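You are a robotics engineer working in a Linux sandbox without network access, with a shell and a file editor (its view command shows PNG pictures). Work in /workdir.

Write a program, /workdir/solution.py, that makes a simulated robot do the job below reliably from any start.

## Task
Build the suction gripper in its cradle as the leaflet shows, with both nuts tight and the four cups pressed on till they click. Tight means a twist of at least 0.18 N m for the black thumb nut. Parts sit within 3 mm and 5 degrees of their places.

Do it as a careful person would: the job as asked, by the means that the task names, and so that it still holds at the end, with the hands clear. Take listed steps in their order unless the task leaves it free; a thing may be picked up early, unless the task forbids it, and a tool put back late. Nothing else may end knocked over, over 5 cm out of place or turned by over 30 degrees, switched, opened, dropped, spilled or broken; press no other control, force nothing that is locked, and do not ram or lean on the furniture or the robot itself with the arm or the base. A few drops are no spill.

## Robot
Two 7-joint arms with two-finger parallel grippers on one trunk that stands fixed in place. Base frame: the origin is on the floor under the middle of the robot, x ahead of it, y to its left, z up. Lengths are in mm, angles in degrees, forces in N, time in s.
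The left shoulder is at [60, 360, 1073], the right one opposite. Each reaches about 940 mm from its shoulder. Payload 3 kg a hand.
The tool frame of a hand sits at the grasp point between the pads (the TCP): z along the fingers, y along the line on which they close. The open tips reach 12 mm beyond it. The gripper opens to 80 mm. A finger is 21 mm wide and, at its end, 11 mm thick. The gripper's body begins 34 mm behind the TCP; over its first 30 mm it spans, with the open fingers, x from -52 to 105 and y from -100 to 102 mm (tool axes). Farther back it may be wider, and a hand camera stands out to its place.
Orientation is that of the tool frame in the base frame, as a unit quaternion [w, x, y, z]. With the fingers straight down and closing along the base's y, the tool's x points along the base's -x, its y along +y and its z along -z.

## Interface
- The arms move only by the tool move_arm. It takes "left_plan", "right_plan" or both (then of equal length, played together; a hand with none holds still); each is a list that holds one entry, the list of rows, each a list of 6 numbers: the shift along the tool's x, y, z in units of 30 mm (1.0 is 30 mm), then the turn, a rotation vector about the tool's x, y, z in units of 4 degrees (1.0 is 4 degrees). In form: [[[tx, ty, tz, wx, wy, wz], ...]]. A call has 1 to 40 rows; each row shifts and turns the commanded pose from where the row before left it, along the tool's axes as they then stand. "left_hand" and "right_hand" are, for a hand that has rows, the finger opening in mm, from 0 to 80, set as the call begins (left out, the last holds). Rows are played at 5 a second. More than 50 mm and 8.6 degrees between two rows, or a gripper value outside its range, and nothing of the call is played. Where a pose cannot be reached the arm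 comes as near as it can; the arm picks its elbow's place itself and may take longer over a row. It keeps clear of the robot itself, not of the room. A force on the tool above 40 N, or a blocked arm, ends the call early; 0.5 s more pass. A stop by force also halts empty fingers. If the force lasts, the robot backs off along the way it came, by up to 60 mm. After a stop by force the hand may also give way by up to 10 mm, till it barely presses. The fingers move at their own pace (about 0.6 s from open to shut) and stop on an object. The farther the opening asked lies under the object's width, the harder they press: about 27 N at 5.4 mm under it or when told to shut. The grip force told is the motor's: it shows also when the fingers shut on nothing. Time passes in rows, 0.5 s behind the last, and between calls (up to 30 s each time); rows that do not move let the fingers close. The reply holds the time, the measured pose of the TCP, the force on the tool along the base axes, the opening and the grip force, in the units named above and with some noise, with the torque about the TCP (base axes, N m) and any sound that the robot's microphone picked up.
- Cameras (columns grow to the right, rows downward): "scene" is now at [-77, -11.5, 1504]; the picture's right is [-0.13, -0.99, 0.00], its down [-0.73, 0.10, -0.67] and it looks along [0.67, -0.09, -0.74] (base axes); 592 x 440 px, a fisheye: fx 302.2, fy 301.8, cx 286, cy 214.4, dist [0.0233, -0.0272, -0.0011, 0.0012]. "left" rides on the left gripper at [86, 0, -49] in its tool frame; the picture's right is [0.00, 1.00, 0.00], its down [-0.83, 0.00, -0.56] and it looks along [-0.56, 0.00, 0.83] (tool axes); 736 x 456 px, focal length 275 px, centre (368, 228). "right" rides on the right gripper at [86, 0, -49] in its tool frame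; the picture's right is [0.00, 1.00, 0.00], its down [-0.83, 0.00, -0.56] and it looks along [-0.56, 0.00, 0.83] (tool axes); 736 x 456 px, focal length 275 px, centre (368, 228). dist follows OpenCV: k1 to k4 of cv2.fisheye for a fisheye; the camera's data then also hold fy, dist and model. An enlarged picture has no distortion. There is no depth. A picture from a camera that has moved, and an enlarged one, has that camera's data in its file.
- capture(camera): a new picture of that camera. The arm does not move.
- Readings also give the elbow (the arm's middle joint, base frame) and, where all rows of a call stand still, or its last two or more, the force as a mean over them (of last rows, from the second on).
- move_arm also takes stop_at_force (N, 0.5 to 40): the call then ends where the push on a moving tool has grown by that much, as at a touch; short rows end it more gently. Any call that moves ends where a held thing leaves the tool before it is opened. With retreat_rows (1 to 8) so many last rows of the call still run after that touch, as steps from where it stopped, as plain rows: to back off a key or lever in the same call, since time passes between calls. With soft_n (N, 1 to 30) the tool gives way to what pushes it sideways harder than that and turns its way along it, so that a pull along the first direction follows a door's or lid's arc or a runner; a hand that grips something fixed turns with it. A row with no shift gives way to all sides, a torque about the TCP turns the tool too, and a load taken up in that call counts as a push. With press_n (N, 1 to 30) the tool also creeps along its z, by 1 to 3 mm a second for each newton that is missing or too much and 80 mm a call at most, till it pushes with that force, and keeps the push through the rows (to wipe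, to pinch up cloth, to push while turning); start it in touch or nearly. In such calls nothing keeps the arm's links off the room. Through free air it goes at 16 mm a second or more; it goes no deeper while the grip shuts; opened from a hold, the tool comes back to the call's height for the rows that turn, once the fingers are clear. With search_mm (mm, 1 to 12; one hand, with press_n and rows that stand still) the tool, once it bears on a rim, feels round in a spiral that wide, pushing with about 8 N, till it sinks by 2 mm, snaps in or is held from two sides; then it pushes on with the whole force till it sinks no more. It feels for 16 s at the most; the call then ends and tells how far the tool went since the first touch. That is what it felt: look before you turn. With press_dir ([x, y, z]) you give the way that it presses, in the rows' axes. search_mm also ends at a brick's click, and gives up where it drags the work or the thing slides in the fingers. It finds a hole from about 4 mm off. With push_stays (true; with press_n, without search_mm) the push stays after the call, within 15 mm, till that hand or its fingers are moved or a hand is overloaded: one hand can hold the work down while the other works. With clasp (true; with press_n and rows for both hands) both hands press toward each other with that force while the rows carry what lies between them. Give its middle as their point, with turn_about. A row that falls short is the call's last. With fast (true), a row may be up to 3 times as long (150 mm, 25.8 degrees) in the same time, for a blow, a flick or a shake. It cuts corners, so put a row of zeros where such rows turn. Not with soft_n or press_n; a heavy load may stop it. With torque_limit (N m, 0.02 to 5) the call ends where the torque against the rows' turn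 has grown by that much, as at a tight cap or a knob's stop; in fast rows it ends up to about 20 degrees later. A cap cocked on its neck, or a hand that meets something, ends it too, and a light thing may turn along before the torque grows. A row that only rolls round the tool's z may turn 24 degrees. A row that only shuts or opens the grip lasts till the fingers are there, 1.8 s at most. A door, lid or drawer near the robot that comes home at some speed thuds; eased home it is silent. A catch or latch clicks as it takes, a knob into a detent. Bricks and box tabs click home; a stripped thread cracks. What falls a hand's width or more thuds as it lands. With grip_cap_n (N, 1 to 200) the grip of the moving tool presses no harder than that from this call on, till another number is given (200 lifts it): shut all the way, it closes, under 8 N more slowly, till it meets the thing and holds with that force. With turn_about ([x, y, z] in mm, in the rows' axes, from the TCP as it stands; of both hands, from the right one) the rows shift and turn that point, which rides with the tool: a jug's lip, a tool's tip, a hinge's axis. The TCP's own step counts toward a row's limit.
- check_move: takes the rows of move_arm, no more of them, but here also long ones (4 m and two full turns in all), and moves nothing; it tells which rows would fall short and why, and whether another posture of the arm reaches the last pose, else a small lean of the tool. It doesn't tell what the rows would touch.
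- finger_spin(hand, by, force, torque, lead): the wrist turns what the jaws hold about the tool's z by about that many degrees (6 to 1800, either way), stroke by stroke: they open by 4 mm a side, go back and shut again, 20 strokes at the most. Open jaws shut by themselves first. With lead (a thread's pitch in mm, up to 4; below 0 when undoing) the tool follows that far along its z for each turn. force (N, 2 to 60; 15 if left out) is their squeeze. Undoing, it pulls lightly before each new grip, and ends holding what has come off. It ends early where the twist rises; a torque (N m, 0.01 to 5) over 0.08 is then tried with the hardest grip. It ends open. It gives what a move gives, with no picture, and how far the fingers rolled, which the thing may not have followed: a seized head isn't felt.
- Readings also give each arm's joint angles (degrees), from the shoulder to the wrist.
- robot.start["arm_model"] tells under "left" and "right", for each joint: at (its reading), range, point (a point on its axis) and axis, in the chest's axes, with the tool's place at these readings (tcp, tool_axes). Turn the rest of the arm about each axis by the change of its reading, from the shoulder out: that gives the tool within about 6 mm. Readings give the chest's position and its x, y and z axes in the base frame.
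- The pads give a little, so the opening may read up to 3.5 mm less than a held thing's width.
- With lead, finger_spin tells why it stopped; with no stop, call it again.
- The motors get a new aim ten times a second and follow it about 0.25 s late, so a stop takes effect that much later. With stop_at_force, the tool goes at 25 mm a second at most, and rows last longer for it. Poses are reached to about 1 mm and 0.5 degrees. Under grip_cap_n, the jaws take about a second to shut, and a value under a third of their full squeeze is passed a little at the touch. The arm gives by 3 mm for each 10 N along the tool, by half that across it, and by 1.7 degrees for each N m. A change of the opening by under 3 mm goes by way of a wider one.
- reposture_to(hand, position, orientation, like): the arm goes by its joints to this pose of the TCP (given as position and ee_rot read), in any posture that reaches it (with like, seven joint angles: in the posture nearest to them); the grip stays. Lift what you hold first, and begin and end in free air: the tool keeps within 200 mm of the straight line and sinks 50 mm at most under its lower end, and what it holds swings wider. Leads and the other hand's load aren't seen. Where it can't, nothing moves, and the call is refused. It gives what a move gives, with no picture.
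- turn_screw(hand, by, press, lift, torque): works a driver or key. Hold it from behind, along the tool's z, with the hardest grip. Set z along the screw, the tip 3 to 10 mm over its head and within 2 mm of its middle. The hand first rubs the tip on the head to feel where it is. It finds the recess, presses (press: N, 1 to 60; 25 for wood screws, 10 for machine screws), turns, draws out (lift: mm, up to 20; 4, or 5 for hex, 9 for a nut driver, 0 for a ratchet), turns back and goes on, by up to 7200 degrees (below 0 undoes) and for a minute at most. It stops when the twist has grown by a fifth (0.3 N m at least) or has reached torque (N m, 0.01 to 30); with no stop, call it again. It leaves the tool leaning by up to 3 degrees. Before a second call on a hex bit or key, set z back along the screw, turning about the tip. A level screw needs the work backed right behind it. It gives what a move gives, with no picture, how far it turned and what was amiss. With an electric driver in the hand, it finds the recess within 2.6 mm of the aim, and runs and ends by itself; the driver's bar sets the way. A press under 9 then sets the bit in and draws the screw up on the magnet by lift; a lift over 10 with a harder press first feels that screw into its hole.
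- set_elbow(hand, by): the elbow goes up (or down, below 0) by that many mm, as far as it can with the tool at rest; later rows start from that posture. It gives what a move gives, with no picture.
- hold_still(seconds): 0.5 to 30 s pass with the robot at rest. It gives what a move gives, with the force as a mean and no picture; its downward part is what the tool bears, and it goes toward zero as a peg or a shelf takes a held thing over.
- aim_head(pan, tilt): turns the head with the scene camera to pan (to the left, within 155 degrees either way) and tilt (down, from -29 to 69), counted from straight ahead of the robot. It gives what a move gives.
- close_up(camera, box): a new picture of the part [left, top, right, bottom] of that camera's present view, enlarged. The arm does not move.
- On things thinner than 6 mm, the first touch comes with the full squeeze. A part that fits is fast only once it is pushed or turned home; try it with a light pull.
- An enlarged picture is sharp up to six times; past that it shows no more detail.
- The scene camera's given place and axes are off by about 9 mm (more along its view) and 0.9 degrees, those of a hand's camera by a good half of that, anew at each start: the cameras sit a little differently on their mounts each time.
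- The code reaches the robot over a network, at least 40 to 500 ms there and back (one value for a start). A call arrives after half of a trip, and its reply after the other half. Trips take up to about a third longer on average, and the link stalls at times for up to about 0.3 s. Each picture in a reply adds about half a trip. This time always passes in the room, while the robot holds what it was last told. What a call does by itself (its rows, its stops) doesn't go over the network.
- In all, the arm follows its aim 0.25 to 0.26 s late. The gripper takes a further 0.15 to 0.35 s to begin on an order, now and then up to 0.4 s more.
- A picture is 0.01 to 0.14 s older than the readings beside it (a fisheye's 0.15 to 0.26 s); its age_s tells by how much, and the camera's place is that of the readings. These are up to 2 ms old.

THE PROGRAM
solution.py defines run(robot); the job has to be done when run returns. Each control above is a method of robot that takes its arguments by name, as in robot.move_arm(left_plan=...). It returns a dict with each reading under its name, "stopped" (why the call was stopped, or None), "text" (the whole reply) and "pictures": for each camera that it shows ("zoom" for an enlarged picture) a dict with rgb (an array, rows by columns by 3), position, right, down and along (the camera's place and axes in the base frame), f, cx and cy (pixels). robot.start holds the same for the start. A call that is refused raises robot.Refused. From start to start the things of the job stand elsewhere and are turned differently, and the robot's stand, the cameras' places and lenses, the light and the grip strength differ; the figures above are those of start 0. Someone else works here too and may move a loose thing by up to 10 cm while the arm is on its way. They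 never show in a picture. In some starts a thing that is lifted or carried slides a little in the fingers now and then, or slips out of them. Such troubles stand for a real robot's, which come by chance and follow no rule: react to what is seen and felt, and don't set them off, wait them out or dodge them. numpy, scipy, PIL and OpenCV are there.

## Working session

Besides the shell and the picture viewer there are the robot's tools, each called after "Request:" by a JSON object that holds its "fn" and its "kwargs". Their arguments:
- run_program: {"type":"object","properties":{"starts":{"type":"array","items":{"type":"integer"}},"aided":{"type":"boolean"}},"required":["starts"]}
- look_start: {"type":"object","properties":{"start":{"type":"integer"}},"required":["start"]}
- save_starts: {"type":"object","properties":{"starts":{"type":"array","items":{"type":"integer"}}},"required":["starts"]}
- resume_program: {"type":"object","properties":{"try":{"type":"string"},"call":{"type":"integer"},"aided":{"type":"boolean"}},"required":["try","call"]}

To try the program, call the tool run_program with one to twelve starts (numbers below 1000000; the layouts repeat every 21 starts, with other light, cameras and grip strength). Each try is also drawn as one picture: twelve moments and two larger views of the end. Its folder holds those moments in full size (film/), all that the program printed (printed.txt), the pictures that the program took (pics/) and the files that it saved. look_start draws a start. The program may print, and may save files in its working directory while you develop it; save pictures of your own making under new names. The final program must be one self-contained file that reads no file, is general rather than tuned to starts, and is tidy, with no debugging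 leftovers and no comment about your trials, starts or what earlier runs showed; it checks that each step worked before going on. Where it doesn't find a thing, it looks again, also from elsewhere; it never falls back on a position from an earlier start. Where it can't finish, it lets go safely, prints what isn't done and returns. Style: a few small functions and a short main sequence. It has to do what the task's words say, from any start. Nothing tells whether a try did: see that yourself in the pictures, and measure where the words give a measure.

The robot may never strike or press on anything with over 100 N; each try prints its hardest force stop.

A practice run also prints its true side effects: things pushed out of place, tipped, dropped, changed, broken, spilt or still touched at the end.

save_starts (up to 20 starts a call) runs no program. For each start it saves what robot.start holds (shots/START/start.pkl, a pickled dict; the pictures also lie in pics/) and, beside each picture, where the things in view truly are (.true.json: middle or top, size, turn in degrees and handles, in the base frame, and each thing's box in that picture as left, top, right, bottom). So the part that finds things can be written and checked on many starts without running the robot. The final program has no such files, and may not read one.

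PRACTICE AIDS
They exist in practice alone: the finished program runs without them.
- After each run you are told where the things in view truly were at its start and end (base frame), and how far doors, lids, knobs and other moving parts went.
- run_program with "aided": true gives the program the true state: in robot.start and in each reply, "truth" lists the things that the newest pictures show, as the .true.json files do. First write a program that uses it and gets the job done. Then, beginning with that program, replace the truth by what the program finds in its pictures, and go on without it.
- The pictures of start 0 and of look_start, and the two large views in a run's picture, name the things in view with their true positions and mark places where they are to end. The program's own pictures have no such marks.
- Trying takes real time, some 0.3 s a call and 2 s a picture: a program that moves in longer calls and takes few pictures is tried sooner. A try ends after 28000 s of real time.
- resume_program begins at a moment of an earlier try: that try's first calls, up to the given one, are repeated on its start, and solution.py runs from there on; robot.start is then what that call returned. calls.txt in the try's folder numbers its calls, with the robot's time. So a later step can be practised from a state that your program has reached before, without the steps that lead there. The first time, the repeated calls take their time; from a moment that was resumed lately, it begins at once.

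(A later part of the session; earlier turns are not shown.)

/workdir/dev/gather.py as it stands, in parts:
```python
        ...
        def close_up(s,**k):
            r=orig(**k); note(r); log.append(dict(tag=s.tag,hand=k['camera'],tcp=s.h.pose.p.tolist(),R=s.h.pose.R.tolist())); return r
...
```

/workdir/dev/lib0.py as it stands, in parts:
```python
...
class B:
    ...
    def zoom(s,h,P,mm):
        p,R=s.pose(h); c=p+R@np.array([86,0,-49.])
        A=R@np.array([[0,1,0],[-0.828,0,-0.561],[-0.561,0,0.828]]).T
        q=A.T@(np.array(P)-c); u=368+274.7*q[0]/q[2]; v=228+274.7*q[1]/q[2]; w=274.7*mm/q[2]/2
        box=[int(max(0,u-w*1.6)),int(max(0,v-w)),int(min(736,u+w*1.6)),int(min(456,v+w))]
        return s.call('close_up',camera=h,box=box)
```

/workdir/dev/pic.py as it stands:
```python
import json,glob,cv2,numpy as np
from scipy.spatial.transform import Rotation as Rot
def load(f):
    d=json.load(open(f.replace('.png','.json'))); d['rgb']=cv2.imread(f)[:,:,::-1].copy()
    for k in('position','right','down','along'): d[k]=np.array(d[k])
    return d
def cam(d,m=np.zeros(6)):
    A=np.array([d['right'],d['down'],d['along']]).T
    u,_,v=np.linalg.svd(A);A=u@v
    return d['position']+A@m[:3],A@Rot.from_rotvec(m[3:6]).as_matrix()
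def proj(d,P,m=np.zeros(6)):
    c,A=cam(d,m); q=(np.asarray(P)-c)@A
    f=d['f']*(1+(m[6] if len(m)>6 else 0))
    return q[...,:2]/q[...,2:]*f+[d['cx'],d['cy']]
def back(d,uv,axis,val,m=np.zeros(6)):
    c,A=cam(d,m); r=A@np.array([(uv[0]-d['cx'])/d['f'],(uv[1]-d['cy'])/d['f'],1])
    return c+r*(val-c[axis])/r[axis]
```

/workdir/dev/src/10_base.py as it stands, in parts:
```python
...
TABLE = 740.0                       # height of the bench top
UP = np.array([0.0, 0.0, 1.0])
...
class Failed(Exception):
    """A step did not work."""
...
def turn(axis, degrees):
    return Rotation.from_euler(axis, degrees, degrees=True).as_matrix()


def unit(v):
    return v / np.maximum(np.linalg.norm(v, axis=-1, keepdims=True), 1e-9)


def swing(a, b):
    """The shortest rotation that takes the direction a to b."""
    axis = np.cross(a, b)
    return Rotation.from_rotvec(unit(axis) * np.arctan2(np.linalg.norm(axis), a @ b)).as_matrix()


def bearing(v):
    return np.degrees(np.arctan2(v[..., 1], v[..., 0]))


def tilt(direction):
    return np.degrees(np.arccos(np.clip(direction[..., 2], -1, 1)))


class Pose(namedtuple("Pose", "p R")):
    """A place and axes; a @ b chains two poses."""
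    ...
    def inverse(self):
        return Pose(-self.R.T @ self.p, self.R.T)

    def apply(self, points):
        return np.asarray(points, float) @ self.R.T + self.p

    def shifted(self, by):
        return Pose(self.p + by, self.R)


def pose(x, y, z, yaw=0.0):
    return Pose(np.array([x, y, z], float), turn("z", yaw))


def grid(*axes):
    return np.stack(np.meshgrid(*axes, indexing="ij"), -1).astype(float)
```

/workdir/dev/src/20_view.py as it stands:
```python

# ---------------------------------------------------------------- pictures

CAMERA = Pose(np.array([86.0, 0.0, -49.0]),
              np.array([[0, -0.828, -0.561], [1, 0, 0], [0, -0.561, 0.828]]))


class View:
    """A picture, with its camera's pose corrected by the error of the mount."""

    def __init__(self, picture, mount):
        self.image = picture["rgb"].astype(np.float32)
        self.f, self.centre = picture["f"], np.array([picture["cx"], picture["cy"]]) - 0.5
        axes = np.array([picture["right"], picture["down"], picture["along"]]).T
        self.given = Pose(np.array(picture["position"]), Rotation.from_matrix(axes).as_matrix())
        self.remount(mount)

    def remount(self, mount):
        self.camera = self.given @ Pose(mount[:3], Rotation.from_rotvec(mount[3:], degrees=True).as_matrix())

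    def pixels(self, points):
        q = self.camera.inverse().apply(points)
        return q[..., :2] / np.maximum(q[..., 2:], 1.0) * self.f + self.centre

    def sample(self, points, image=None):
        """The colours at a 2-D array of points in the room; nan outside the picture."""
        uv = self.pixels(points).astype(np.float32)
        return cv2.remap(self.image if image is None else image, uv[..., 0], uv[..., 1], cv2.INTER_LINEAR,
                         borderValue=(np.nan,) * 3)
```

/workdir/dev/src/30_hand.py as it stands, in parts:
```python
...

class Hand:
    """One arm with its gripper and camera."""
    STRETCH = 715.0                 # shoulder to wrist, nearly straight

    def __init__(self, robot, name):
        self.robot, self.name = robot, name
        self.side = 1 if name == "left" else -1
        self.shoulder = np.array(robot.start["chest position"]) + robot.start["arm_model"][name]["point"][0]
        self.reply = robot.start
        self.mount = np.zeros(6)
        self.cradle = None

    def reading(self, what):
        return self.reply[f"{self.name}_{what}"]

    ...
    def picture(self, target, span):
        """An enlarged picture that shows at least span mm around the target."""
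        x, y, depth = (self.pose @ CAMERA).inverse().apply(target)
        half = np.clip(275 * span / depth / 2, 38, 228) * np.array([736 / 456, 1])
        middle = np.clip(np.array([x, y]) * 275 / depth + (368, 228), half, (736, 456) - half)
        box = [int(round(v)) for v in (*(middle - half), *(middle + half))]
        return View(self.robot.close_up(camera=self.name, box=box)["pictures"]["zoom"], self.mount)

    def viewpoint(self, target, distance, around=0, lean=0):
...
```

View /tmp/a.png

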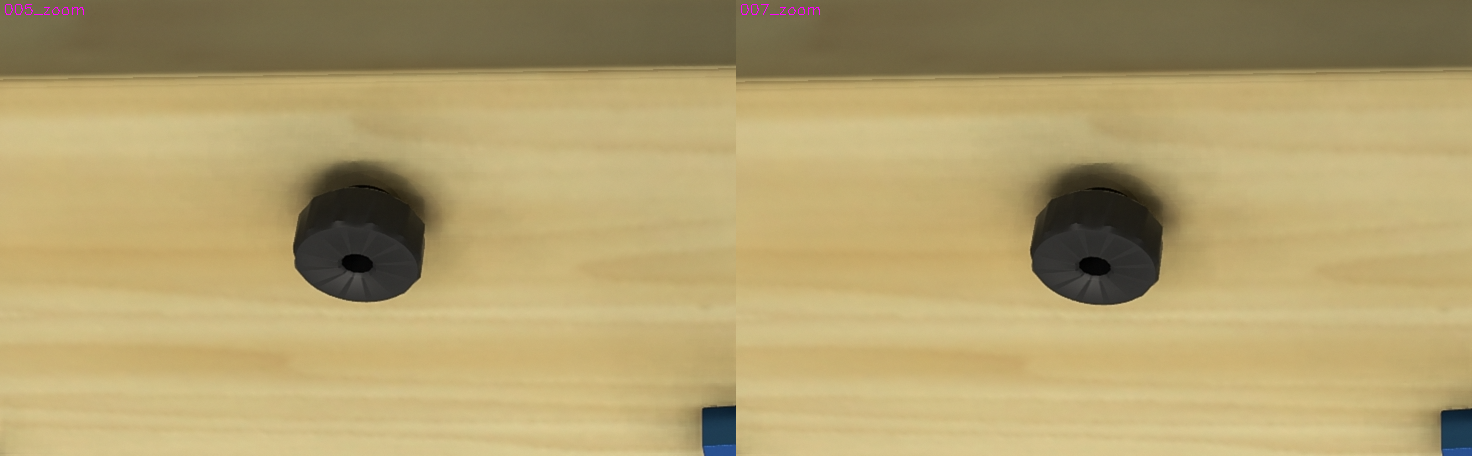

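```bash
cd /workdir
cat > dev/src/15_parts.py <<'EOF'

# ---------------------------------------------------------------- the parts

class Lathe:
    """A solid of revolution about z, from its outer and inner (radius, height) profiles."""

    def __init__(self, outer, inner, holes=(), y=0.0):
        self.outer, self.inner, self.centre = np.array(outer, float), np.array(inner, float), np.array([0, y, 0])
        self.rings = [*outer, *holes]

    def contains(self, points):
        r, z = np.hypot(points[..., 0], points[..., 1] - self.centre[1]), points[..., 2]
        outer = np.interp(z, self.outer[:, 1], self.outer[:, 0], left=0, right=0)
        return (r < outer - 0.25) & (r > np.interp(z, self.inner[:, 1], self.inner[:, 0]) + 0.1)

    def edges(self, eye):
        """Points on the rings and on the outline of the walls, with their tangents."""
        eye = eye - self.centre
        for r, z in self.rings:
            a = np.linspace(0, 2 * np.pi, int(16 + 2 * r), endpoint=False)
            yield np.c_[r * np.cos(a), r * np.sin(a), z + 0 * a] + self.centre, np.c_[-np.sin(a), np.cos(a), 0 * a]
        for (r0, z0), (r1, z1) in zip(self.outer, self.outer[1:]):
            c = (r0 + (r1 - r0) / (z1 - z0) * (eye[2] - z0)) / (np.hypot(eye[0], eye[1]) + 1e-9)
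            for a in np.arctan2(eye[1], eye[0]) + np.arccos(c) * np.array([-1, 1]) if abs(c) < 1 else ():
                ends = np.array([[r * np.cos(a), r * np.sin(a), z] for r, z in ((r0, z0), (r1, z1))])
                yield line(*(ends + self.centre), 1.5)


class Block:
    """A box that stands on the origin."""

    def __init__(self, *size):
        self.half = np.array(size) / 2

    def contains(self, points):
        return (np.abs(points - self.half * UP) < self.half - 0.2).all(-1)

    def edges(self, eye):
        corners = (grid(*[(-1, 1)] * 3).reshape(-1, 3) + UP) * self.half
        for i, k in product(range(8), (1, 2, 4)):
            if not i & k:
                yield line(corners[i], corners[i + k], 4)


def line(a, b, spacing):
    count = int(np.linalg.norm(b - a) / spacing) + 1
    return a + np.outer((np.arange(count) + 0.5) / count, b - a), np.tile(unit(b - a), (count, 1))


class Kind:
    """A kind of part: its shape, its colour, the ways it can rest and the way it is held."""

    def __init__(self, name, count, pieces, colour, rests, width, grip):
        self.name, self.count, self.pieces, self.colour = name, count, pieces, colour
        self.rests, self.width, self.grip = rests, width, np.array(grip, float)
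        self.points = np.vstack([p for piece in pieces for p, _ in piece.edges(1e4 * UP)])
        self.middle = (self.points.min(0) + self.points.max(0)) / 2 * UP
        self.radius = np.linalg.norm(self.points - self.middle, axis=1).max()

    def outline(self, where, view):
        """The edge points that the camera sees, and the directions across them."""
        eye = where.inverse().apply(view.camera.p)
        points, tangents = map(np.vstack, zip(*(e for piece in self.pieces for e in piece.edges(eye))))
        rays = unit(eye - points)
        sight = points[:, None] + rays[:, None] * np.geomspace(0.6, 40, 36)[:, None]
        across = np.cross(rays, tangents)
        seen = ~np.any([piece.contains(sight).any(1) for piece in self.pieces], 0)
        seen &= np.linalg.norm(across, axis=1) > 0.2
        return where.apply(points[seen]), unit(across[seen]) @ where.R.T

    def resting(self, R, x, y, floor):
        """The part turned by R, with its middle over x, y and its lowest point on the floor."""
        middle = R @ self.middle
        return Pose(np.array([x - middle[0], y - middle[1], floor - (self.points @ R[2]).min()]), R)


def ramp(value, low, high):
    return np.clip((value - low) / (high - low), 0, 1)


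# The colours are given relative to that of the bench.
BAR = Kind("cup bar", 2,
           [Block(22, 150, 12), Lathe([(4, 11.9), (4, 12)], [(5, 0)])]
           + [Lathe([(4, 12), (4, 38), (2.6, 40)], [(-1, 0)], y=y) for y in (-60, 60)],
           lambda r, g, b: ramp(b / r, 2.2, 3.2), (0, 90, 160), 22, (0, 32, 14))
NUT = Kind("thumb nut", 2, [Lathe([(7.5, 0), (7.5, 6), (13.7, 6.1), (13.7, 17)], [(3.3, 0)], [(3.3, 0), (3.3, 17)])],
           lambda r, g, b: ramp(g, 0.5, 0.25), (0, 45, 90, 180), 28, (0, 0, 16))
SLEEVE = Kind("sleeve", 4, [Lathe([(8, 0), (8, 18)], [(4.5, 0)], [(4.5, 0), (4.5, 18)])],
              lambda r, g, b: ramp(b / r, 1.08, 1.25) * ramp(g, 0.55, 0.85), (0, 90), 16, (0, 0, 14))
CUP = Kind("cup", 4,
           [Lathe([(9, 0), (9, 12.5), (13.5, 17), (10, 21.2), (19, 30.5), (19, 31.5)],
                  [(4, 0), (4, 10), (2.5, 22), (17, 31.5)], [(4, 0), (2.5, 22)])],
           lambda r, g, b: ramp(r / g, 1.4, 1.9), (0, 70, 180), 38, (0, 0, 30))
KINDS = (BAR, NUT, SLEEVE, CUP)

# The cradle, from its middle on the bench.
PLATE = np.array([84.0, 115.0, 8.0])
SCREWS = np.array([(x, y, 8.9) for x in (-74.5, 74.5) for y in (-104.5, 104.5)] + [(0, -13, 44.6), (0, 13, 44.6)])
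BEAM_TOP, STUD_Y, STEM_Y = 44.0, 78.0, 60.0

EOF
cat > dev/src/25_see.py <<'EOF'

def bench_colour(view):
    """The colour of the wood, as the median of the yellowish pixels."""
    r, g, b = view.image.transpose(2, 0, 1)
    return np.median(view.image[(g > 1.15 * b) & (r > 0.9 * g) & (r < 1.35 * g) & (g > 50)], axis=0)


def top_view(view, middle, half, cell, z):
    """The picture laid onto a level plane: the plane's points and their colours."""
    steps = np.arange(-half, half + cell / 2, cell)
    points = grid(middle[0] + steps, middle[1] + steps, [z])[:, :, 0]
    return points, view.sample(points)


def find_cradle(view, wood):
    """The cradle's rough pose, as a dark rectangle of its size amid wood; or None."""
    points, colours = top_view(view, (750, 0), 450, 4, TABLE + PLATE[2])
    dark = np.nan_to_num(ramp((colours / wood)[..., 0], 0.7, 0.45) - 0.5).astype(np.float32)
    spots = grid(*[np.arange(-170, 171, 4)] * 2, [0])[:, :, 0]
    best = (0.5, None)
    for yaw in range(-90, 90, 3):
        local = np.abs(spots @ turn("z", yaw))
        outside = (local - PLATE)[..., :2].max(-1)
        inner, outer = (outside < 0) & (local[..., 0] > 45), (outside > 0) & (outside < 25)
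        match = cv2.filter2D(dark, -1, inner / inner.sum() - outer / outer.sum(), borderType=cv2.BORDER_CONSTANT)
        if match.max() > best[0]:
            best = (match.max(), pose(*points.reshape(-1, 3)[match.argmax()][:2], TABLE, yaw))
    return best[1]


def find_screw(view, near, within):
    """The pixel of the dark socket of a screw near that point; or None."""
    points, colours = top_view(view, near, within + 3.2, 0.2, near[2])
    radius = np.linalg.norm(grid(*[np.arange(-16, 17) * 0.2] * 2), axis=-1)
    grey = np.nan_to_num(colours.mean(-1))
    match = cv2.matchTemplate(grey, ramp(radius, 1.4, 2).astype(np.float32), cv2.TM_CCOEFF_NORMED,
                              mask=(radius < 3.3).astype(np.float32))
    match = np.where(np.isfinite(match) & (np.abs(match) <= 1), match, 0)
    if match.max() > 0.8:
        peak = cv2.connectedComponents((match > match.max() - 0.05).astype(np.uint8))[1]
        weight = (peak == peak.flat[match.argmax()]) * (match - match.max() + 0.05)
        return view.pixels(np.tensordot(weight, points[16:-16, 16:-16], 2) / weight.sum())


def calibrate(views, rough):
    """The error of the camera's mount and the cradle's pose, from the screws in several views."""
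    def unpack(x):
        for view in views:
            view.remount(x[:6])
        return rough @ pose(*x[6:])

    def errors(x):
        screws = unpack(x).apply(SCREWS)
        return np.concatenate([view.pixels(screws[i]) - pixel for view, i, pixel in seen] + [x / 30])

    x = np.zeros(10)
    for within in (16, 6, 2):
        screws = unpack(x).apply(SCREWS)
        seen = [(view, i, find_screw(view, screws[i], min(within, 11) if i > 3 else within))
                for view in views for i in range(len(SCREWS))]
        seen = [s for s in seen if s[2] is not None]
        for scale in (10, 2, 0.5):
            x = least_squares(errors, x, loss="cauchy", f_scale=scale).x
    if (np.abs(errors(x)[:-10]).reshape(-1, 2).max(1) < 1.2).sum() < 3 * len(views):
        raise Failed("the cradle's screws were not seen well")
    return x[:6], unpack(x)


def edge_offsets(view, points, across, reach):
    """How far the nearest clear edge lies from each point, and how clear it is (0 to 1)."""
    pixel = np.linalg.norm(points[0] - view.camera.p) / view.f
    step = max(reach / 12, pixel / 2)
    width = int(np.ceil(max(0.2, pixel) / step))
    count = int(np.ceil(reach / step)) + 1
    offsets = np.arange(-count - width, count + width + 1) * step
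    along = np.cross(across, unit(points - view.camera.p))
    lines = points[:, None] + across[:, None] * offsets[:, None]
    shade = np.log(np.mean([view.sample(lines + along[:, None] * s) for s in (-0.35, 0, 0.35)], 0) + 20)
    contrast = np.nan_to_num(np.linalg.norm(shade[:, 2 * width:] - shade[:, :-2 * width], axis=-1))
    before, peak, after = contrast[:, :-2], contrast[:, 1:-1], contrast[:, 2:]
    offsets = offsets[width + 1:-width - 1] + step * np.clip((after - before) / (4 * peak - 2 * (before + after) + 1e-6), -0.5, 0.5)
    clear = np.tanh(peak / 0.2) * (peak >= before) * (peak > after)
    pick = np.arange(len(points)), (clear * np.exp(-(offsets / reach) ** 2)).argmax(1)
    return offsets[pick], clear[pick]


def fit(kind, where, views, play, reaches=(3, 2, 1.2, 0.8, 0.6, 0.6)):
    """Move the part's outline onto the edges in the views; returns how well it fits, and the pose.

    play is how far the part may be from where it is thought: a 6 x 6 matrix whose
    columns are its shifts (mm) and turns about its middle (degrees), in base axes.
    """
    stiffness, moved = np.linalg.inv(play), np.zeros(6)
    for reach in reaches:
        middle, lines = where.apply(kind.middle), []
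        for view in views:
            points, across = kind.outline(where, view)
            lines.append(np.c_[across, np.radians(np.cross(points - middle, across)),
                               np.c_[edge_offsets(view, points, across, reach)]])
        lines = np.vstack(lines)
        slope, offset, clear, step = lines[:, :6], lines[:, 6], lines[:, 7], np.zeros(6)
        for _ in range(4):
            weight = clear / (1 + ((offset - slope @ step) / (0.3 * reach)) ** 2) / reach
            step = np.linalg.lstsq(np.vstack([slope * weight[:, None], stiffness]),
                                   np.r_[offset * weight, -stiffness @ moved], rcond=None)[0]
        moved += step
        R = Rotation.from_rotvec(step[3:], degrees=True).as_matrix() @ where.R
        where = Pose(middle + step[:3] - R @ kind.middle, R)
    return np.mean(clear * np.exp(-((offset - slope @ step) / 0.45) ** 2)), where


def search(kind, guesses, view, within):
    """Slide each guess across the picture; the three whose outlines meet the most edges."""
    middle = guesses[0].apply(kind.middle)
    ray = unit(middle - view.camera.p)
    axes = (swing(view.camera.R[:, 2], ray) @ view.camera.R)[:, :2]
    cell, half = 0.5, int(2 * (kind.radius + within + 12))
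    patch = view.sample(middle + grid(*[np.arange(-half, half + 1) * cell] * 2) @ axes.T)
    shade = cv2.GaussianBlur(np.log(patch + 20), (7, 7), 1.2)
    slopes = np.nan_to_num(np.stack(np.gradient(shade, axis=(0, 1)), -1))
    slope = np.take_along_axis(slopes, (slopes ** 2).sum(-1).argmax(-1)[..., None, None], 2)[:, :, 0]
    slope = slope[..., 0] + 1j * slope[..., 1]
    field = np.exp(2j * np.angle(slope)) * np.tanh(np.abs(slope) / 0.04)
    shifts = grid(*[np.arange(-2 * within, 2 * within + 1, 2)] * 2).reshape(-1, 2).astype(int)
    ranked = []
    for guess in guesses:
        points, across = kind.outline(guess, view)
        rays = points - view.camera.p
        spots = (rays * ((middle - view.camera.p) @ ray / (rays @ ray))[:, None]) @ axes / cell + half
        spots = np.clip(np.rint(spots).astype(int) + shifts[:, None], 0, 2 * half)
        match = (field[spots[..., 0], spots[..., 1]] * np.exp(-2j * np.angle(across @ axes @ [1, 1j]))).real.mean(1)
        shift = axes @ shifts[match.argmax()] * cell
        ranked.append((match.max(), guess.shifted(shift - ray * shift[2] / ray[2])))
    return [guess for _, guess in sorted(ranked, key=lambda r: -r[0])[:3]]


def coloured(kind, where, view, wood):
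    """How much of the part's face has the colour that it should have."""
    points = kind.points[kind.points[:, 2] <= 12] if kind is BAR else kind.points
    points = where.apply(kind.middle + 0.75 * (points - kind.middle))
    return np.nan_to_num(kind.colour(*(view.sample(points[None])[0] / wood + 0.02).T)).mean()


def candidates(kind, view, wood, middle, half):
    """Places where the picture has a patch of the kind's colour, each with the headings worth trying."""
    points, colours = top_view(view, middle, half, 2, TABLE + (8 if kind is BAR else kind.middle[2] + 4))
    like = np.nan_to_num(kind.colour(*(colours / wood + 0.02).transpose(2, 0, 1))).astype(np.float32)
    if kind is BAR:
        count, labels = cv2.connectedComponents(cv2.dilate((like > 0.5).astype(np.uint8), np.ones((5, 5))))
        for label in range(1, count):
            blob = points[(labels == label) & (like > 0.5)]
            if len(blob) > 300:
                (x, y), (a, b), angle = cv2.minAreaRect(blob[:, :2].astype(np.float32))
                yield (x, y), [angle + 90 * (a > b) + flip for flip in (0, 180)]
        return
    size = kind.width / 7
    blobs = cv2.GaussianBlur(like, None, size) - cv2.GaussianBlur(like, None, 2 * size)
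    peaks = (blobs == maximum_filter(blobs, int(3 * size))) & (blobs > 0.06)
    for point in points[peaks][np.argsort(-blobs[peaks])[:10]]:
        yield point[:2], range(0, 360, 20)


Part = namedtuple("Part", "kind pose score")
RESTING = np.diag([10, 10, 1.5, 2, 2, 10.0])


def find_parts(kind, view, wood, middle, half):
    """The loose parts of that kind that the view shows around a point."""
    found = []
    for (x, y), headings in candidates(kind, view, wood, middle, half):
        turns = [turn("z", heading) @ turn("y", rest) for rest in kind.rests
                 for heading in (headings if rest % 180 else headings[:1])]
        guesses = [kind.resting(R, x, y, TABLE + 4) for R in turns]
        score, where = max((fit(kind, guess, [view], np.diag([10, 10, 5, 3, 3, 10.0])) for guess in search(kind, guesses, view, 8)), key=lambda f: f[0])
        found.append((Part(kind, where, score), coloured(kind, where, view, wood)))
    return found

EOF
cat > dev/offline.py <<'EOF'
import sys,glob,json,time; sys.path.insert(0,'/workdir/dev')
import pic
exec(''.join(open(f).read() for f in sorted(glob.glob('/workdir/dev/src/*.py'))))
np.set_printoptions(precision=2,suppress=True,linewidth=170)
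def draw(view,items,at=None,span=None,size=240):
    im=np.nan_to_num(view.image).astype(np.uint8)[:,:,::-1].copy()
    sc=1; o=np.zeros(2)
    if at is not None:
        h=span/2*view.f/np.linalg.norm(at-view.camera.p); c=view.pixels(at); sc=size/2/h; o=c-h
        im=cv2.warpAffine(im,np.array([[sc,0,-o[0]*sc],[0,sc,-o[1]*sc]]),(size,size))
    for kind,where,txt in items:
        P,_=kind.outline(where,view); uv=(view.pixels(P)-o)*sc
        for u in uv: cv2.circle(im,(int(u[0]*8),int(u[1]*8)),5,(0,255,0),-1,shift=3)
        cv2.putText(im,txt,(2,12) if at is not None else tuple(uv.mean(0).astype(int)),0,.4,(255,0,255),1)
    return im
def sheet(ims,cols,f='/tmp/a.png'):
    ims=list(ims); ims+= [np.zeros_like(ims[0])]*(-len(ims)%cols)
    cv2.imwrite(f,np.vstack([np.hstack(ims[i:i+cols]) for i in range(0,len(ims),cols)]))
EOF
cat > /tmp/t.py <<'EOF'
exec(open('/workdir/dev/offline.py').read())
import pickle
out={}
for s in (0,2,3,6,7,14):
    d=f'runs/005_start{s}'; J=json.load(open(d+'/log.json')); fs=sorted(glob.glob(d+'/pics/*zoom.png'))
    beam=[t for t in J['things'] if 'beam' in t['name']][0]['centre']
    for h in('left','right'):
        L=[(l,pic.load(f)) for l,f in zip(J['log'],fs) if l['hand']==h]
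        t=time.time()
        v=View(L[0][1],np.zeros(6)); wood=bench_colour(v); rough=find_cradle(v,wood)
        m,c=calibrate([View(p,np.zeros(6)) for l,p in L if l['tag']=='cal'],rough)
        rel=np.array([np.array(l['R']).T@(p['position']-l['tcp']) for l,p in L])
        print(s,h,wood,rough.p[:2]-beam[:2],bearing(rough.R[:,0]),'|',m,c.p-[*beam[:2],740],bearing(c.R[:,0]).round(2),round(time.time()-t,1),rel.mean(0),rel.std(0))
        out[s,h]=(m,tuple(c),wood)
pickle.dump(out,open('dev/cal5.pkl','wb'))
EOF
python3 /tmp/t.py
```

```text
0 left [150. 139. 101.] [-6.  3.] 0.0 | [ 2.03  4.53  8.17  0.01 -0.34  0.4 ] [-0.57 -1.32 -0.25] -0.2 1.6 [ 85.75  -0.65 -48.53] [0.26 0.52 0.2 ]
0 right [158. 148. 107.] [ 2. -1.] 0.0 | [ 2.79 -1.85 -3.85 -0.04 -0.41 -0.45] [-0.65 -0.67 -0.69] 0.12 1.4 [ 86.02  -0.14 -48.55] [0.17 0.25 0.2 ]
2 left [184. 168. 117.] [ 6. -7.] 0.0 | [ 1.08 -4.17  5.44  0.22  0.89 -0.05] [-0.76  1.34 -1.18] 0.14 1.6 [ 86.69   0.47 -48.59] [0.57 0.5  0.17]
2 right [172. 158. 111.] [2. 5.] 0.0 | [ 0.06 -3.59 -2.91 -0.06  0.   -0.75] [-0.42  0.62 -0.28] 0.18 1.2 [ 86.     0.22 -48.5 ] [0.25 0.25 0.16]
3 left [158. 140.  94.] [6. 6.] 0.0 | [-2.83 -0.16 -3.13  0.33  0.01 -0.25] [ 0.74  0.74 -0.53] -0.03 1.4 [ 85.51   0.93 -48.47] [0.65 0.69 0.18]
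3 right [171. 148. 100.] [-2. -2.] 0.0 | [-1.56  0.92  4.46 -0.28  0.31 -0.19] [-0.07  0.1  -0.12] -0.02 1.3 [ 85.77   0.11 -48.29] [0.22 0.23 0.19]Traceback (most recent call last):
  File "/tmp/t.py", line 11, in <module>
    m,c=calibrate([View(p,np.zeros(6)) for l,p in L if l['tag']=='cal'],rough)
        ~~~~~~~~~^^^^^^^^^^^^^^^^^^^^^^^^^^^^^^^^^^^^^^^^^^^^^^^^^^^^^^^^^^^^^
  File "<string>", line 261, in calibrate
Failed: the cradle's screws were not seen well
```

```bash
cd /workdir; cat > /tmp/t1.py <<'EOF'
exec(open('/workdir/dev/offline.py').read())
for s in (3,6):
    d=f'runs/005_start{s}'; J=json.load(open(d+'/log.json')); fs=sorted(glob.glob(d+'/pics/*zoom.png'))
    L=[(l,pic.load(f)) for l,f in zip(J['log'],fs) if l['hand']=='left']
    print(np.array([p['position']-l['tcp']-np.array(l['R'])@[86,0,-48.6] for l,p in L[:9]]).T)
v=View(L[0][1],np.zeros(6)); wood=bench_colour(v); rough=find_cradle(v,wood); print(rough.p,bearing(rough.R[:,0]))
ims=[]
for l,p in L[1:5]:
    v=View(p,np.zeros(6)); im=v.image.astype(np.uint8)[:,:,::-1].copy()
    for i,P in enumerate(rough.apply(SCREWS)):
        cv2.circle(im,tuple(v.pixels(P).astype(int)),3,(0,0,255),1)
        u=find_screw(v,P,11 if i>3 else 16)
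        if u is not None: cv2.circle(im,tuple(u.astype(int)),8,(0,255,0),1)
    ims.append(cv2.resize(im,None,fx=.7,fy=.7))
sheet(ims,2)
EOF
python3 /tmp/t1.py
```

```text
[[ 0.78  1.06  0.42  0.88  0.66  1.15  1.15  1.17  0.64]
 [ 1.12  1.21  1.05  1.02  0.95  0.97  0.76  0.79  0.75]
 [ 0.16 -0.37  0.08 -0.14 -0.17 -0.28 -0.14  0.16 -0.17]]
[[-3.97 -3.7  -3.01  0.42  1.18 -3.64 -3.81 -4.04 -4.18]
 [ 1.24 -1.05  1.83  2.11 -1.05  1.57  0.8  -0.21 -0.1 ]
 [-1.21 -2.06 -2.49 -1.24 -0.77 -1.91 -1.76 -2.01 -2.04]]
[732.  54. 740.] 0.0
```

View /tmp/a.png

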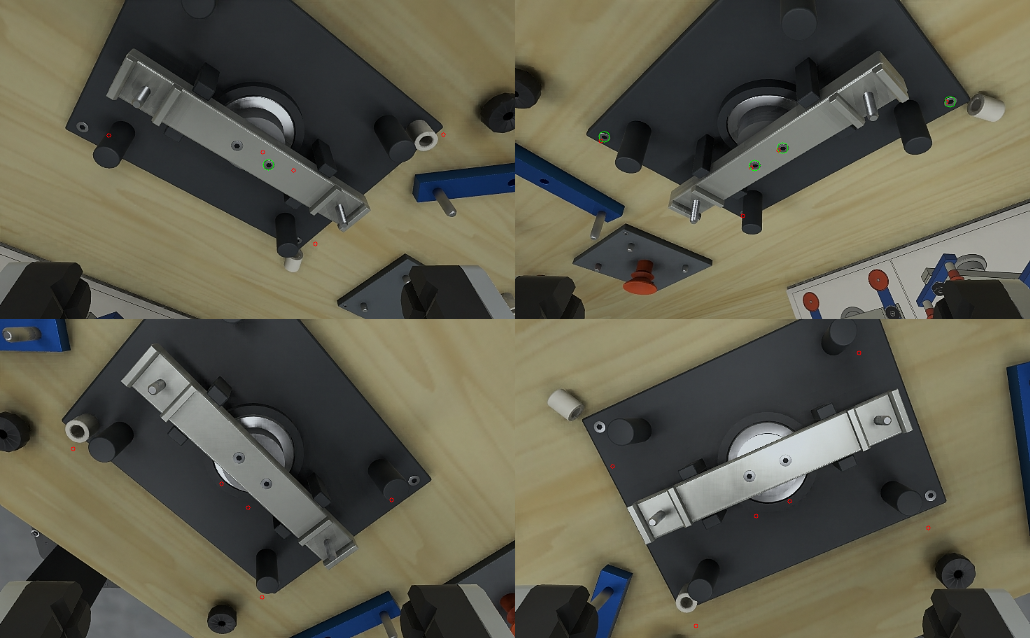

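```bash
cd /workdir; python3 - <<'EOF'
import re
s=open('dev/src/25_see.py').read()
a=s.index('def find_screw'); b=s.index('def edge_offsets')
s=s[:a]+'''def screw_match(view, near, within):
    """Points around a place, and how much each looks like the dark socket of a screw."""
    points, colours = top_view(view, near, within + 3.2, 0.2, near[2])
    radius = np.linalg.norm(grid(*[np.arange(-16, 17) * 0.2] * 2), axis=-1)
    grey = np.nan_to_num(colours.mean(-1))
    match = cv2.matchTemplate(grey, ramp(radius, 1.4, 2).astype(np.float32), cv2.TM_CCOEFF_NORMED,
                              mask=(radius < 3.3).astype(np.float32))
    contrast = cv2.blur(grey, (25, 25)) - cv2.blur(grey, (9, 9))
    return points[16:-16, 16:-16], np.where(np.abs(match) <= 1, match, 0) * (contrast[16:-16, 16:-16] > 8)


def find_screws(view, cradle, within):
    """The number and pixel of each of the cradle's screws that the view shows."""
    maps = [screw_match(view, screw, within) for screw in cradle.apply(SCREWS)]
    votes = sum(maximum_filter(ramp(match, 0.6, 0.9), 41) for _, match in maps)
    i, j = np.unravel_index(cv2.blur(votes, (21, 21)).argmax(), votes.shape)
    window = np.s_[max(i - 30, 0):i + 31, max(j - 30, 0):j + 31]
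    for number, (points, match) in enumerate(maps):
        if match[window].max() > 0.8:
            weight = np.maximum(match[window] - match[window].max() + 0.05, 0)
            yield number, view.pixels(np.tensordot(weight, points[window], 2) / weight.sum())


def calibrate(views, rough):
    """The error of the camera's mount and the cradle's pose, from the screws in several views."""
    def unpack(x):
        for view in views:
            view.remount(x[:6])
        return rough @ pose(*x[6:])

    def errors(x):
        screws = unpack(x).apply(SCREWS)
        return np.concatenate([view.pixels(screws[i]) - pixel for view, i, pixel in seen] + [x / 30])

    x = np.zeros(10)
    for within in (45, 4):
        cradle = unpack(x)
        seen = [(view, *screw) for view in views for screw in find_screws(view, cradle, within)]
        for scale in (10, 2, 0.5):
            x = least_squares(errors, x, loss="cauchy", f_scale=scale).x
    calibrate.err = errors(x)[:-10]
    if (np.abs(errors(x)[:-10]).reshape(-1, 2).max(1) < 1.2).sum() < 3 * len(views):
        raise Failed("the cradle's screws were not seen well")
    return x[:6], unpack(x)


'''+s[b:]
open('dev/src/25_see.py','w').write(s)
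EOF
cat > /tmp/t.py <<'EOF'
exec(open('/workdir/dev/offline.py').read())
import pickle
out={}
for s in (0,2,3,6,7,14):
    d=f'runs/005_start{s}'; J=json.load(open(d+'/log.json')); fs=sorted(glob.glob(d+'/pics/*zoom.png'))
    beam=[t for t in J['things'] if 'beam' in t['name']][0]['centre']
    for h in('left','right'):
        L=[(l,pic.load(f)) for l,f in zip(J['log'],fs) if l['hand']==h]
        A=np.vstack([np.c_[np.array([p['right'],p['down'],p['along']]).T,np.eye(3)] for l,p in L]); y=np.concatenate([p['position']-l['tcp'] for l,p in L])
        ab=np.linalg.lstsq(A,y,rcond=None)[0]
        rv=np.array([Rotation.from_matrix(np.array([p['right'],p['down'],p['along']]).T@(np.array(l['R'])@CAMERA.R).T).as_rotvec(degrees=True) for l,p in L])
        print(s,h,'a',CAMERA.R@ab[:3],'b',ab[3:],(A@ab-y).std().round(2),'rot',rv.mean(0),rv.std(0))
        v=View(L[0][1],np.zeros(6)); wood=bench_colour(v); rough=find_cradle(v,wood)
        for mode in(0,1):
            if mode:
                for l,p in L: p['position']=l['tcp']+np.array([p['right'],p['down'],p['along']]).T@ab[:3]
            m,c=calibrate([View(p,np.zeros(6)) for l,p in L if l['tag']=='cal'],rough)
            print('     ',m,c.p-[*beam[:2],740],bearing(c.R[:,0]).round(2),len(calibrate.err)//2,calibrate.err.std().round(2))
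            if not mode: out[s,h]=(m,tuple(c),wood)
pickle.dump(out,open('dev/cal5.pkl','wb'))
EOF
python3 /tmp/t.py
```

```text
0 left a [ 85.99   0.15 -49.63] b [-0.   -0.93 -1.01] 0.17 rot [-0.06  0.02  0.12] [0.06 0.06 0.05]
      [ 2.02  4.54  8.17  0.02 -0.34  0.4 ] [-0.57 -1.32 -0.25] -0.2 17 0.21
      [ 1.95  4.46  8.32 -0.02 -0.31  0.32] [-0.58 -0.4   0.61] -0.11 17 0.24
0 right a [ 85.85   0.25 -48.52] b [-0.18 -0.31  0.06] 0.18 rot [-0.06  0.02  0.15] [0.06 0.07 0.04]
      [ 2.79 -1.86 -3.85 -0.04 -0.41 -0.45] [-0.65 -0.67 -0.69] 0.12 18 0.3
      [ 3.24 -1.64 -4.8  -0.08 -0.5  -0.32] [-0.63 -0.35  0.02] -0.02 18 0.28
2 left a [ 85.93  -0.06 -48.9 ] b [-0.7   0.81 -0.19] 0.18 rot [ 0.03 -0.1  -0.1 ] [0.06 0.06 0.04]
      [ 1.09 -4.17  5.44  0.22  0.89 -0.05] [-0.76  1.34 -1.18] 0.14 17 0.34
      [ 0.89 -4.22  5.48  0.21  0.93 -0.11] [-0.07  0.44 -1.06] 0.22 17 0.29
2 right a [ 85.84  -0.14 -49.18] b [-0.16  0.28 -0.49] 0.17 rot [ 0.07 -0.09 -0.11] [0.06 0.08 0.07]
      [ 0.07 -3.59 -2.91 -0.06  0.   -0.75] [-0.42  0.62 -0.28] 0.17 18 0.19
      [ 0.02 -3.83 -2.74 -0.09  0.01 -0.77] [-0.18  0.41  0.11] 0.19 18 0.2
3 left a [ 85.97  -0.01 -49.6 ] b [ 1.01  0.98 -0.9 ] 0.19 rot [-0.06 -0.11 -0.02] [0.06 0.08 0.05]
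      [-2.85 -0.14 -3.11  0.34  0.01 -0.25] [ 0.75  0.74 -0.54] -0.03 18 0.25
      [-2.65 -0.28 -2.42  0.38 -0.03 -0.17] [-0.13 -0.21 -0.28] -0.13 18 0.27
3 right a [ 85.86  -0.06 -48.96] b [ 0.15  0.22 -0.5 ] 0.18 rot [-0.01 -0.1  -0.02] [0.02 0.06 0.06]
      [-1.57  0.92  4.46 -0.28  0.31 -0.19] [-0.07  0.1  -0.11] -0.01 17 0.23
      [-1.89  0.35  4.43 -0.39  0.4  -0.33] [-0.05 -0.18  0.34] 0.16 17 0.24
6 left a [ 88.49  -0.07 -47.61] b [-1.39  0.18 -0.76] 0.2 rot [-0.03 -0.07 -0.07] [0.07 0.05 0.06]
      [ 1.68  9.54 11.56 -0.38  0.37 -0.65] [-1.39  0.53 -0.51] 0.07 14 0.16
      [ 1.72  9.16 12.   -0.39  0.38 -0.62] [ 0.16  0.26 -0.26] 0.06 14 0.22
6 right a [ 87.54  -0.   -48.1 ] b [-0.23  0.08 -0.77] 0.2 rot [ 0.03 -0.08 -0.07] [0.07 0.07 0.04]
      [ -1.61   7.35 -10.84  -0.21  -0.32  -0.1 ] [-0.22  0.38 -0.35] 0.03 14 0.29
      [ -1.2    7.12 -10.74  -0.26  -0.43   0.  ] [-0.04  0.39  0.22] -0.11 14 0.33
7 left a [ 85.99  -0.03 -49.03] b [ 1.2  -0.61 -0.53] 0.18 rot [-0.12  0.02 -0.04] [0.06 0.09 0.04]
      [-4.17 -1.31  7.02  0.72 -0.32  0.69] [ 0.44 -1.29  0.24] -0.46 18 0.25
      [-4.18 -1.87  8.23  0.74 -0.32  0.7 ] [-0.48 -0.8  -0.54] -0.44 18 0.35
7 right a [ 85.95  -0.06 -48.83] b [ 0.21 -0.22 -0.36] 0.2 rot [-0.08  0.   -0.06] [0.05 0.07 0.05]
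      [ 0.49 -2.15  2.86  0.39  0.17 -0.04] [-0.22 -1.08 -1.14] -0.22 18 0.31
      [ 0.41 -2.38  2.75  0.3   0.18 -0.08] [-0.39 -0.79 -0.88] -0.17 18 0.28
14 left a [ 86.08  -0.05 -49.78] b [ 0.56 -1.4  -1.17] 0.19 rot [-0.08 -0.04 -0.09] [0.07 0.06 0.04]
      [ 5.83  0.92 -3.09  0.17 -0.49 -0.17] [ 0.07 -1.41 -1.04] -0.12 15 0.18
      [ 5.28  1.02 -3.13  0.21 -0.38 -0.29] [-0.42 -0.05  0.11] 0.03 16 0.2
14 right a [ 85.88  -0.04 -48.82] b [-0.02 -0.41 -0.38] 0.16 rot [-0.04 -0.03 -0.08] [0.04 0.05 0.05]
      [-1.11  1.18  9.65  0.36  0.38  0.18] [-0.44 -0.55 -0.68] -0.13 15 0.24
      [-1.32  0.46  9.74  0.22  0.43  0.13] [-0.34 -0.1  -0.6 ] -0.05 15 0.31
```

```bash
cd /workdir
python3 - <<'EOF'
s=open('dev/src/20_view.py').read()
s='''
# ---------------------------------------------------------------- pictures

def camera_pose(picture):
    axes = np.array([picture["right"], picture["down"], picture["along"]]).T
    return Pose(np.array(picture["position"]), Rotation.from_matrix(axes).as_matrix())


class View:
    """A picture, with its camera's pose corrected by the error of the mount."""

    def __init__(self, picture, given, mount):
        self.image = picture["rgb"].astype(np.float32)
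        self.f, self.centre = picture["f"], np.array([picture["cx"], picture["cy"]]) - 0.5
        self.given = given
        self.remount(mount)

    def remount(self, mount):
        self.camera = self.given @ Pose(mount[:3], Rotation.from_rotvec(mount[3:], degrees=True).as_matrix())

    def pixels(self, points):
        q = self.camera.inverse().apply(points)
        return q[..., :2] / np.maximum(q[..., 2:], 1.0) * self.f + self.centre

    def sample(self, points):
        """The colours at a 2-D array of points in the room; nan where the picture tells nothing."""
        uv = self.pixels(points).astype(np.float32)
        return cv2.remap(self.image, uv[..., 0], uv[..., 1], cv2.INTER_LINEAR, borderValue=(np.nan,) * 3)

    def blank(self, points):
        """Leave out the part of the picture that these points span."""
        hull = cv2.convexHull(np.rint(self.pixels(points)).astype(np.int32))
        cv2.fillConvexPoly(self.image, hull, (np.nan,) * 3)

'''
open('dev/src/20_view.py','w').write(s)
s=open('dev/src/30_hand.py').read()
s=s.replace('''        self.mount = np.zeros(6)
''','''        self.camera = self.pose.inverse() @ camera_pose(robot.start["pictures"][name])
        self.mount = np.zeros(6)
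''').replace('CAMERA','self.camera')
s=s.replace('''        return View(self.robot.close_up(camera=self.name, box=box)["pictures"]["zoom"], self.mount)
''','''        picture = self.robot.close_up(camera=self.name, box=box)["pictures"]["zoom"]
        axes = camera_pose(picture).R
        view = View(picture, Pose(self.pose.p + axes @ self.camera.R.T @ self.camera.p, axes), self.mount)
        for side in () if self.holding else (-1, 1):
            finger = FINGER + (0, self.reading("opening") / 2, 0)
            view.blank(self.pose.apply(finger * (1, side, 1)))
        return view
''').replace("        self.cradle = None\n","        self.cradle = None\n        self.holding = False\n")
s=s.replace('''class Hand:''','''FINGER = np.array([(x, y, z) for x in (-12, 12) for y, z in ((-1, 13), (12, 13), (-1, -13), (5, -36), (28, -36))])


class Hand:''')
open('dev/src/30_hand.py','w').write(s)
EOF
cat >> dev/offline.py <<'EOF'
import pickle
CAM=Pose(np.array([86,0,-48.8]),Rotation.from_matrix([[0, -0.828, -0.561], [1, 0, 0], [0, -0.561, 0.828]]).as_matrix())
def mkview(l,p,m,opening=80):
    axes=camera_pose(p).R; v=View(p,Pose(l['tcp']+axes@CAM.R.T@CAM.p,axes),m)
    if opening is not None:
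        for side in(-1,1): v.blank(Pose(np.array(l['tcp']),np.array(l['R'])).apply((FINGER+(0,opening/2,0))*(1,side,1)))
    return v
def dataset(d):
    J=json.load(open(d+'/log.json')); fs=sorted(glob.glob(d+'/pics/*zoom.png'))
    for h in('left','right'):
        L=[(l,pic.load(f)) for l,f in zip(J['log'],fs) if l['hand']==h]
        try: m,c,wood=pickle.load(open(f'{d}/{h}.pkl','rb')); c=Pose(*c)
        except FileNotFoundError:
            v=mkview(*L[0],np.zeros(6)); wood=bench_colour(v); rough=find_cradle(v,wood)
            m,c=calibrate([mkview(l,p,np.zeros(6)) for l,p in L if l['tag']=='cal'],rough)
            pickle.dump((m,tuple(c),wood),open(f'{d}/{h}.pkl','wb'))
        for l,p in L: yield l['tag'],mkview(l,p,m),wood,c,J['things']
KN={'bar':BAR,'nut':NUT,'sleeve':SLEEVE,'cup':CUP}
EOF
cat > /tmp/t.py <<'EOF'
exec(open('/workdir/dev/offline.py').read())
ims=[]
for s in (0,2,3,6,7,14):
    for tag,v,wood,c,things in dataset(f'runs/005_start{s}'):
        n=tag.split()[0]
        if n not in KN: continue
        T=np.array(json.loads(tag[len(n):])); k=KN[n]; t=time.time()
        F=find_parts(k,v,wood,T,110 if k is BAR else 30)
        if not F: print('NONE',s,tag); ims.append(draw(v,[],T,70,150)); continue
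        p,col=min(F,key=lambda f:np.linalg.norm(f[0].pose.apply(k.middle)-T))
        e=p.pose.apply(k.middle)-T
        if np.abs(e).max()>1.5 or p.score<.5: print(s,tag,e,'tilt %.0f sc %.2f col %.2f t %.1f'%(tilt(p.pose.R[:,2]),p.score,col,time.time()-t))
        ims.append(draw(v,[(k,p.pose,'%d %.2f %.2f %.0f'%(s,p.score,col,tilt(p.pose.R[:,2])))],T,170 if k is BAR else 2.4*k.radius+6,150))
sheet(ims,12)
EOF
time python3 /tmp/t.py
```

```text
0 nut [698.0, 34.0, 748.0] [-1.33  0.25  1.59] tilt 1 sc 0.71 col 0.95 t 0.3
0 nut [673.0, -308.0, 748.0] [-2.2  -0.64  2.71] tilt 1 sc 0.73 col 0.88 t 0.7
2 sleeve [828.0, 194.0, 757.0] [ 0.96  0.06 -1.66] tilt 2 sc 0.92 col 0.80 t 0.6
2 nut [620.0, 87.0, 748.0] [-2.61  1.5   1.84] tilt 1 sc 0.70 col 0.82 t 0.6
2 nut [718.0, -465.0, 748.0] [-2.12  0.59  1.83] tilt 1 sc 0.74 col 0.92 t 0.3
3 nut [620.0, -256.0, 748.0] [-1.55 -0.23  2.13] tilt 1 sc 0.73 col 0.89 t 0.3
6 sleeve [847.0, 167.0, 747.0] [-1.5   0.49  3.2 ] tilt 90 sc 0.78 col 0.88 t 0.5
6 nut [631.0, 184.0, 748.0] [-1.45  0.39  2.09] tilt 1 sc 0.75 col 0.81 t 0.6
6 nut [610.0, -53.0, 748.0] [-1.03 -0.37  1.56] tilt 1 sc 0.71 col 0.91 t 0.3
7 nut [744.0, 32.0, 748.0] [-1.56  0.55  1.37] tilt 1 sc 0.73 col 0.94 t 0.3
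7 nut [650.0, -412.0, 748.0] [-1.61  0.55  1.03] tilt 1 sc 0.72 col 0.91 t 0.2
14 nut [587.0, 344.0, 748.0] [-2.57  0.65  2.65] tilt 1 sc 0.74 col 0.45 t 0.3
14 nut [596.0, -220.0, 748.0] [-1.88 -0.44  1.62] tilt 1 sc 0.71 col 0.75 t 0.3
real	1m24.420s
user	1m20.749s
sys	0m2.861s
```

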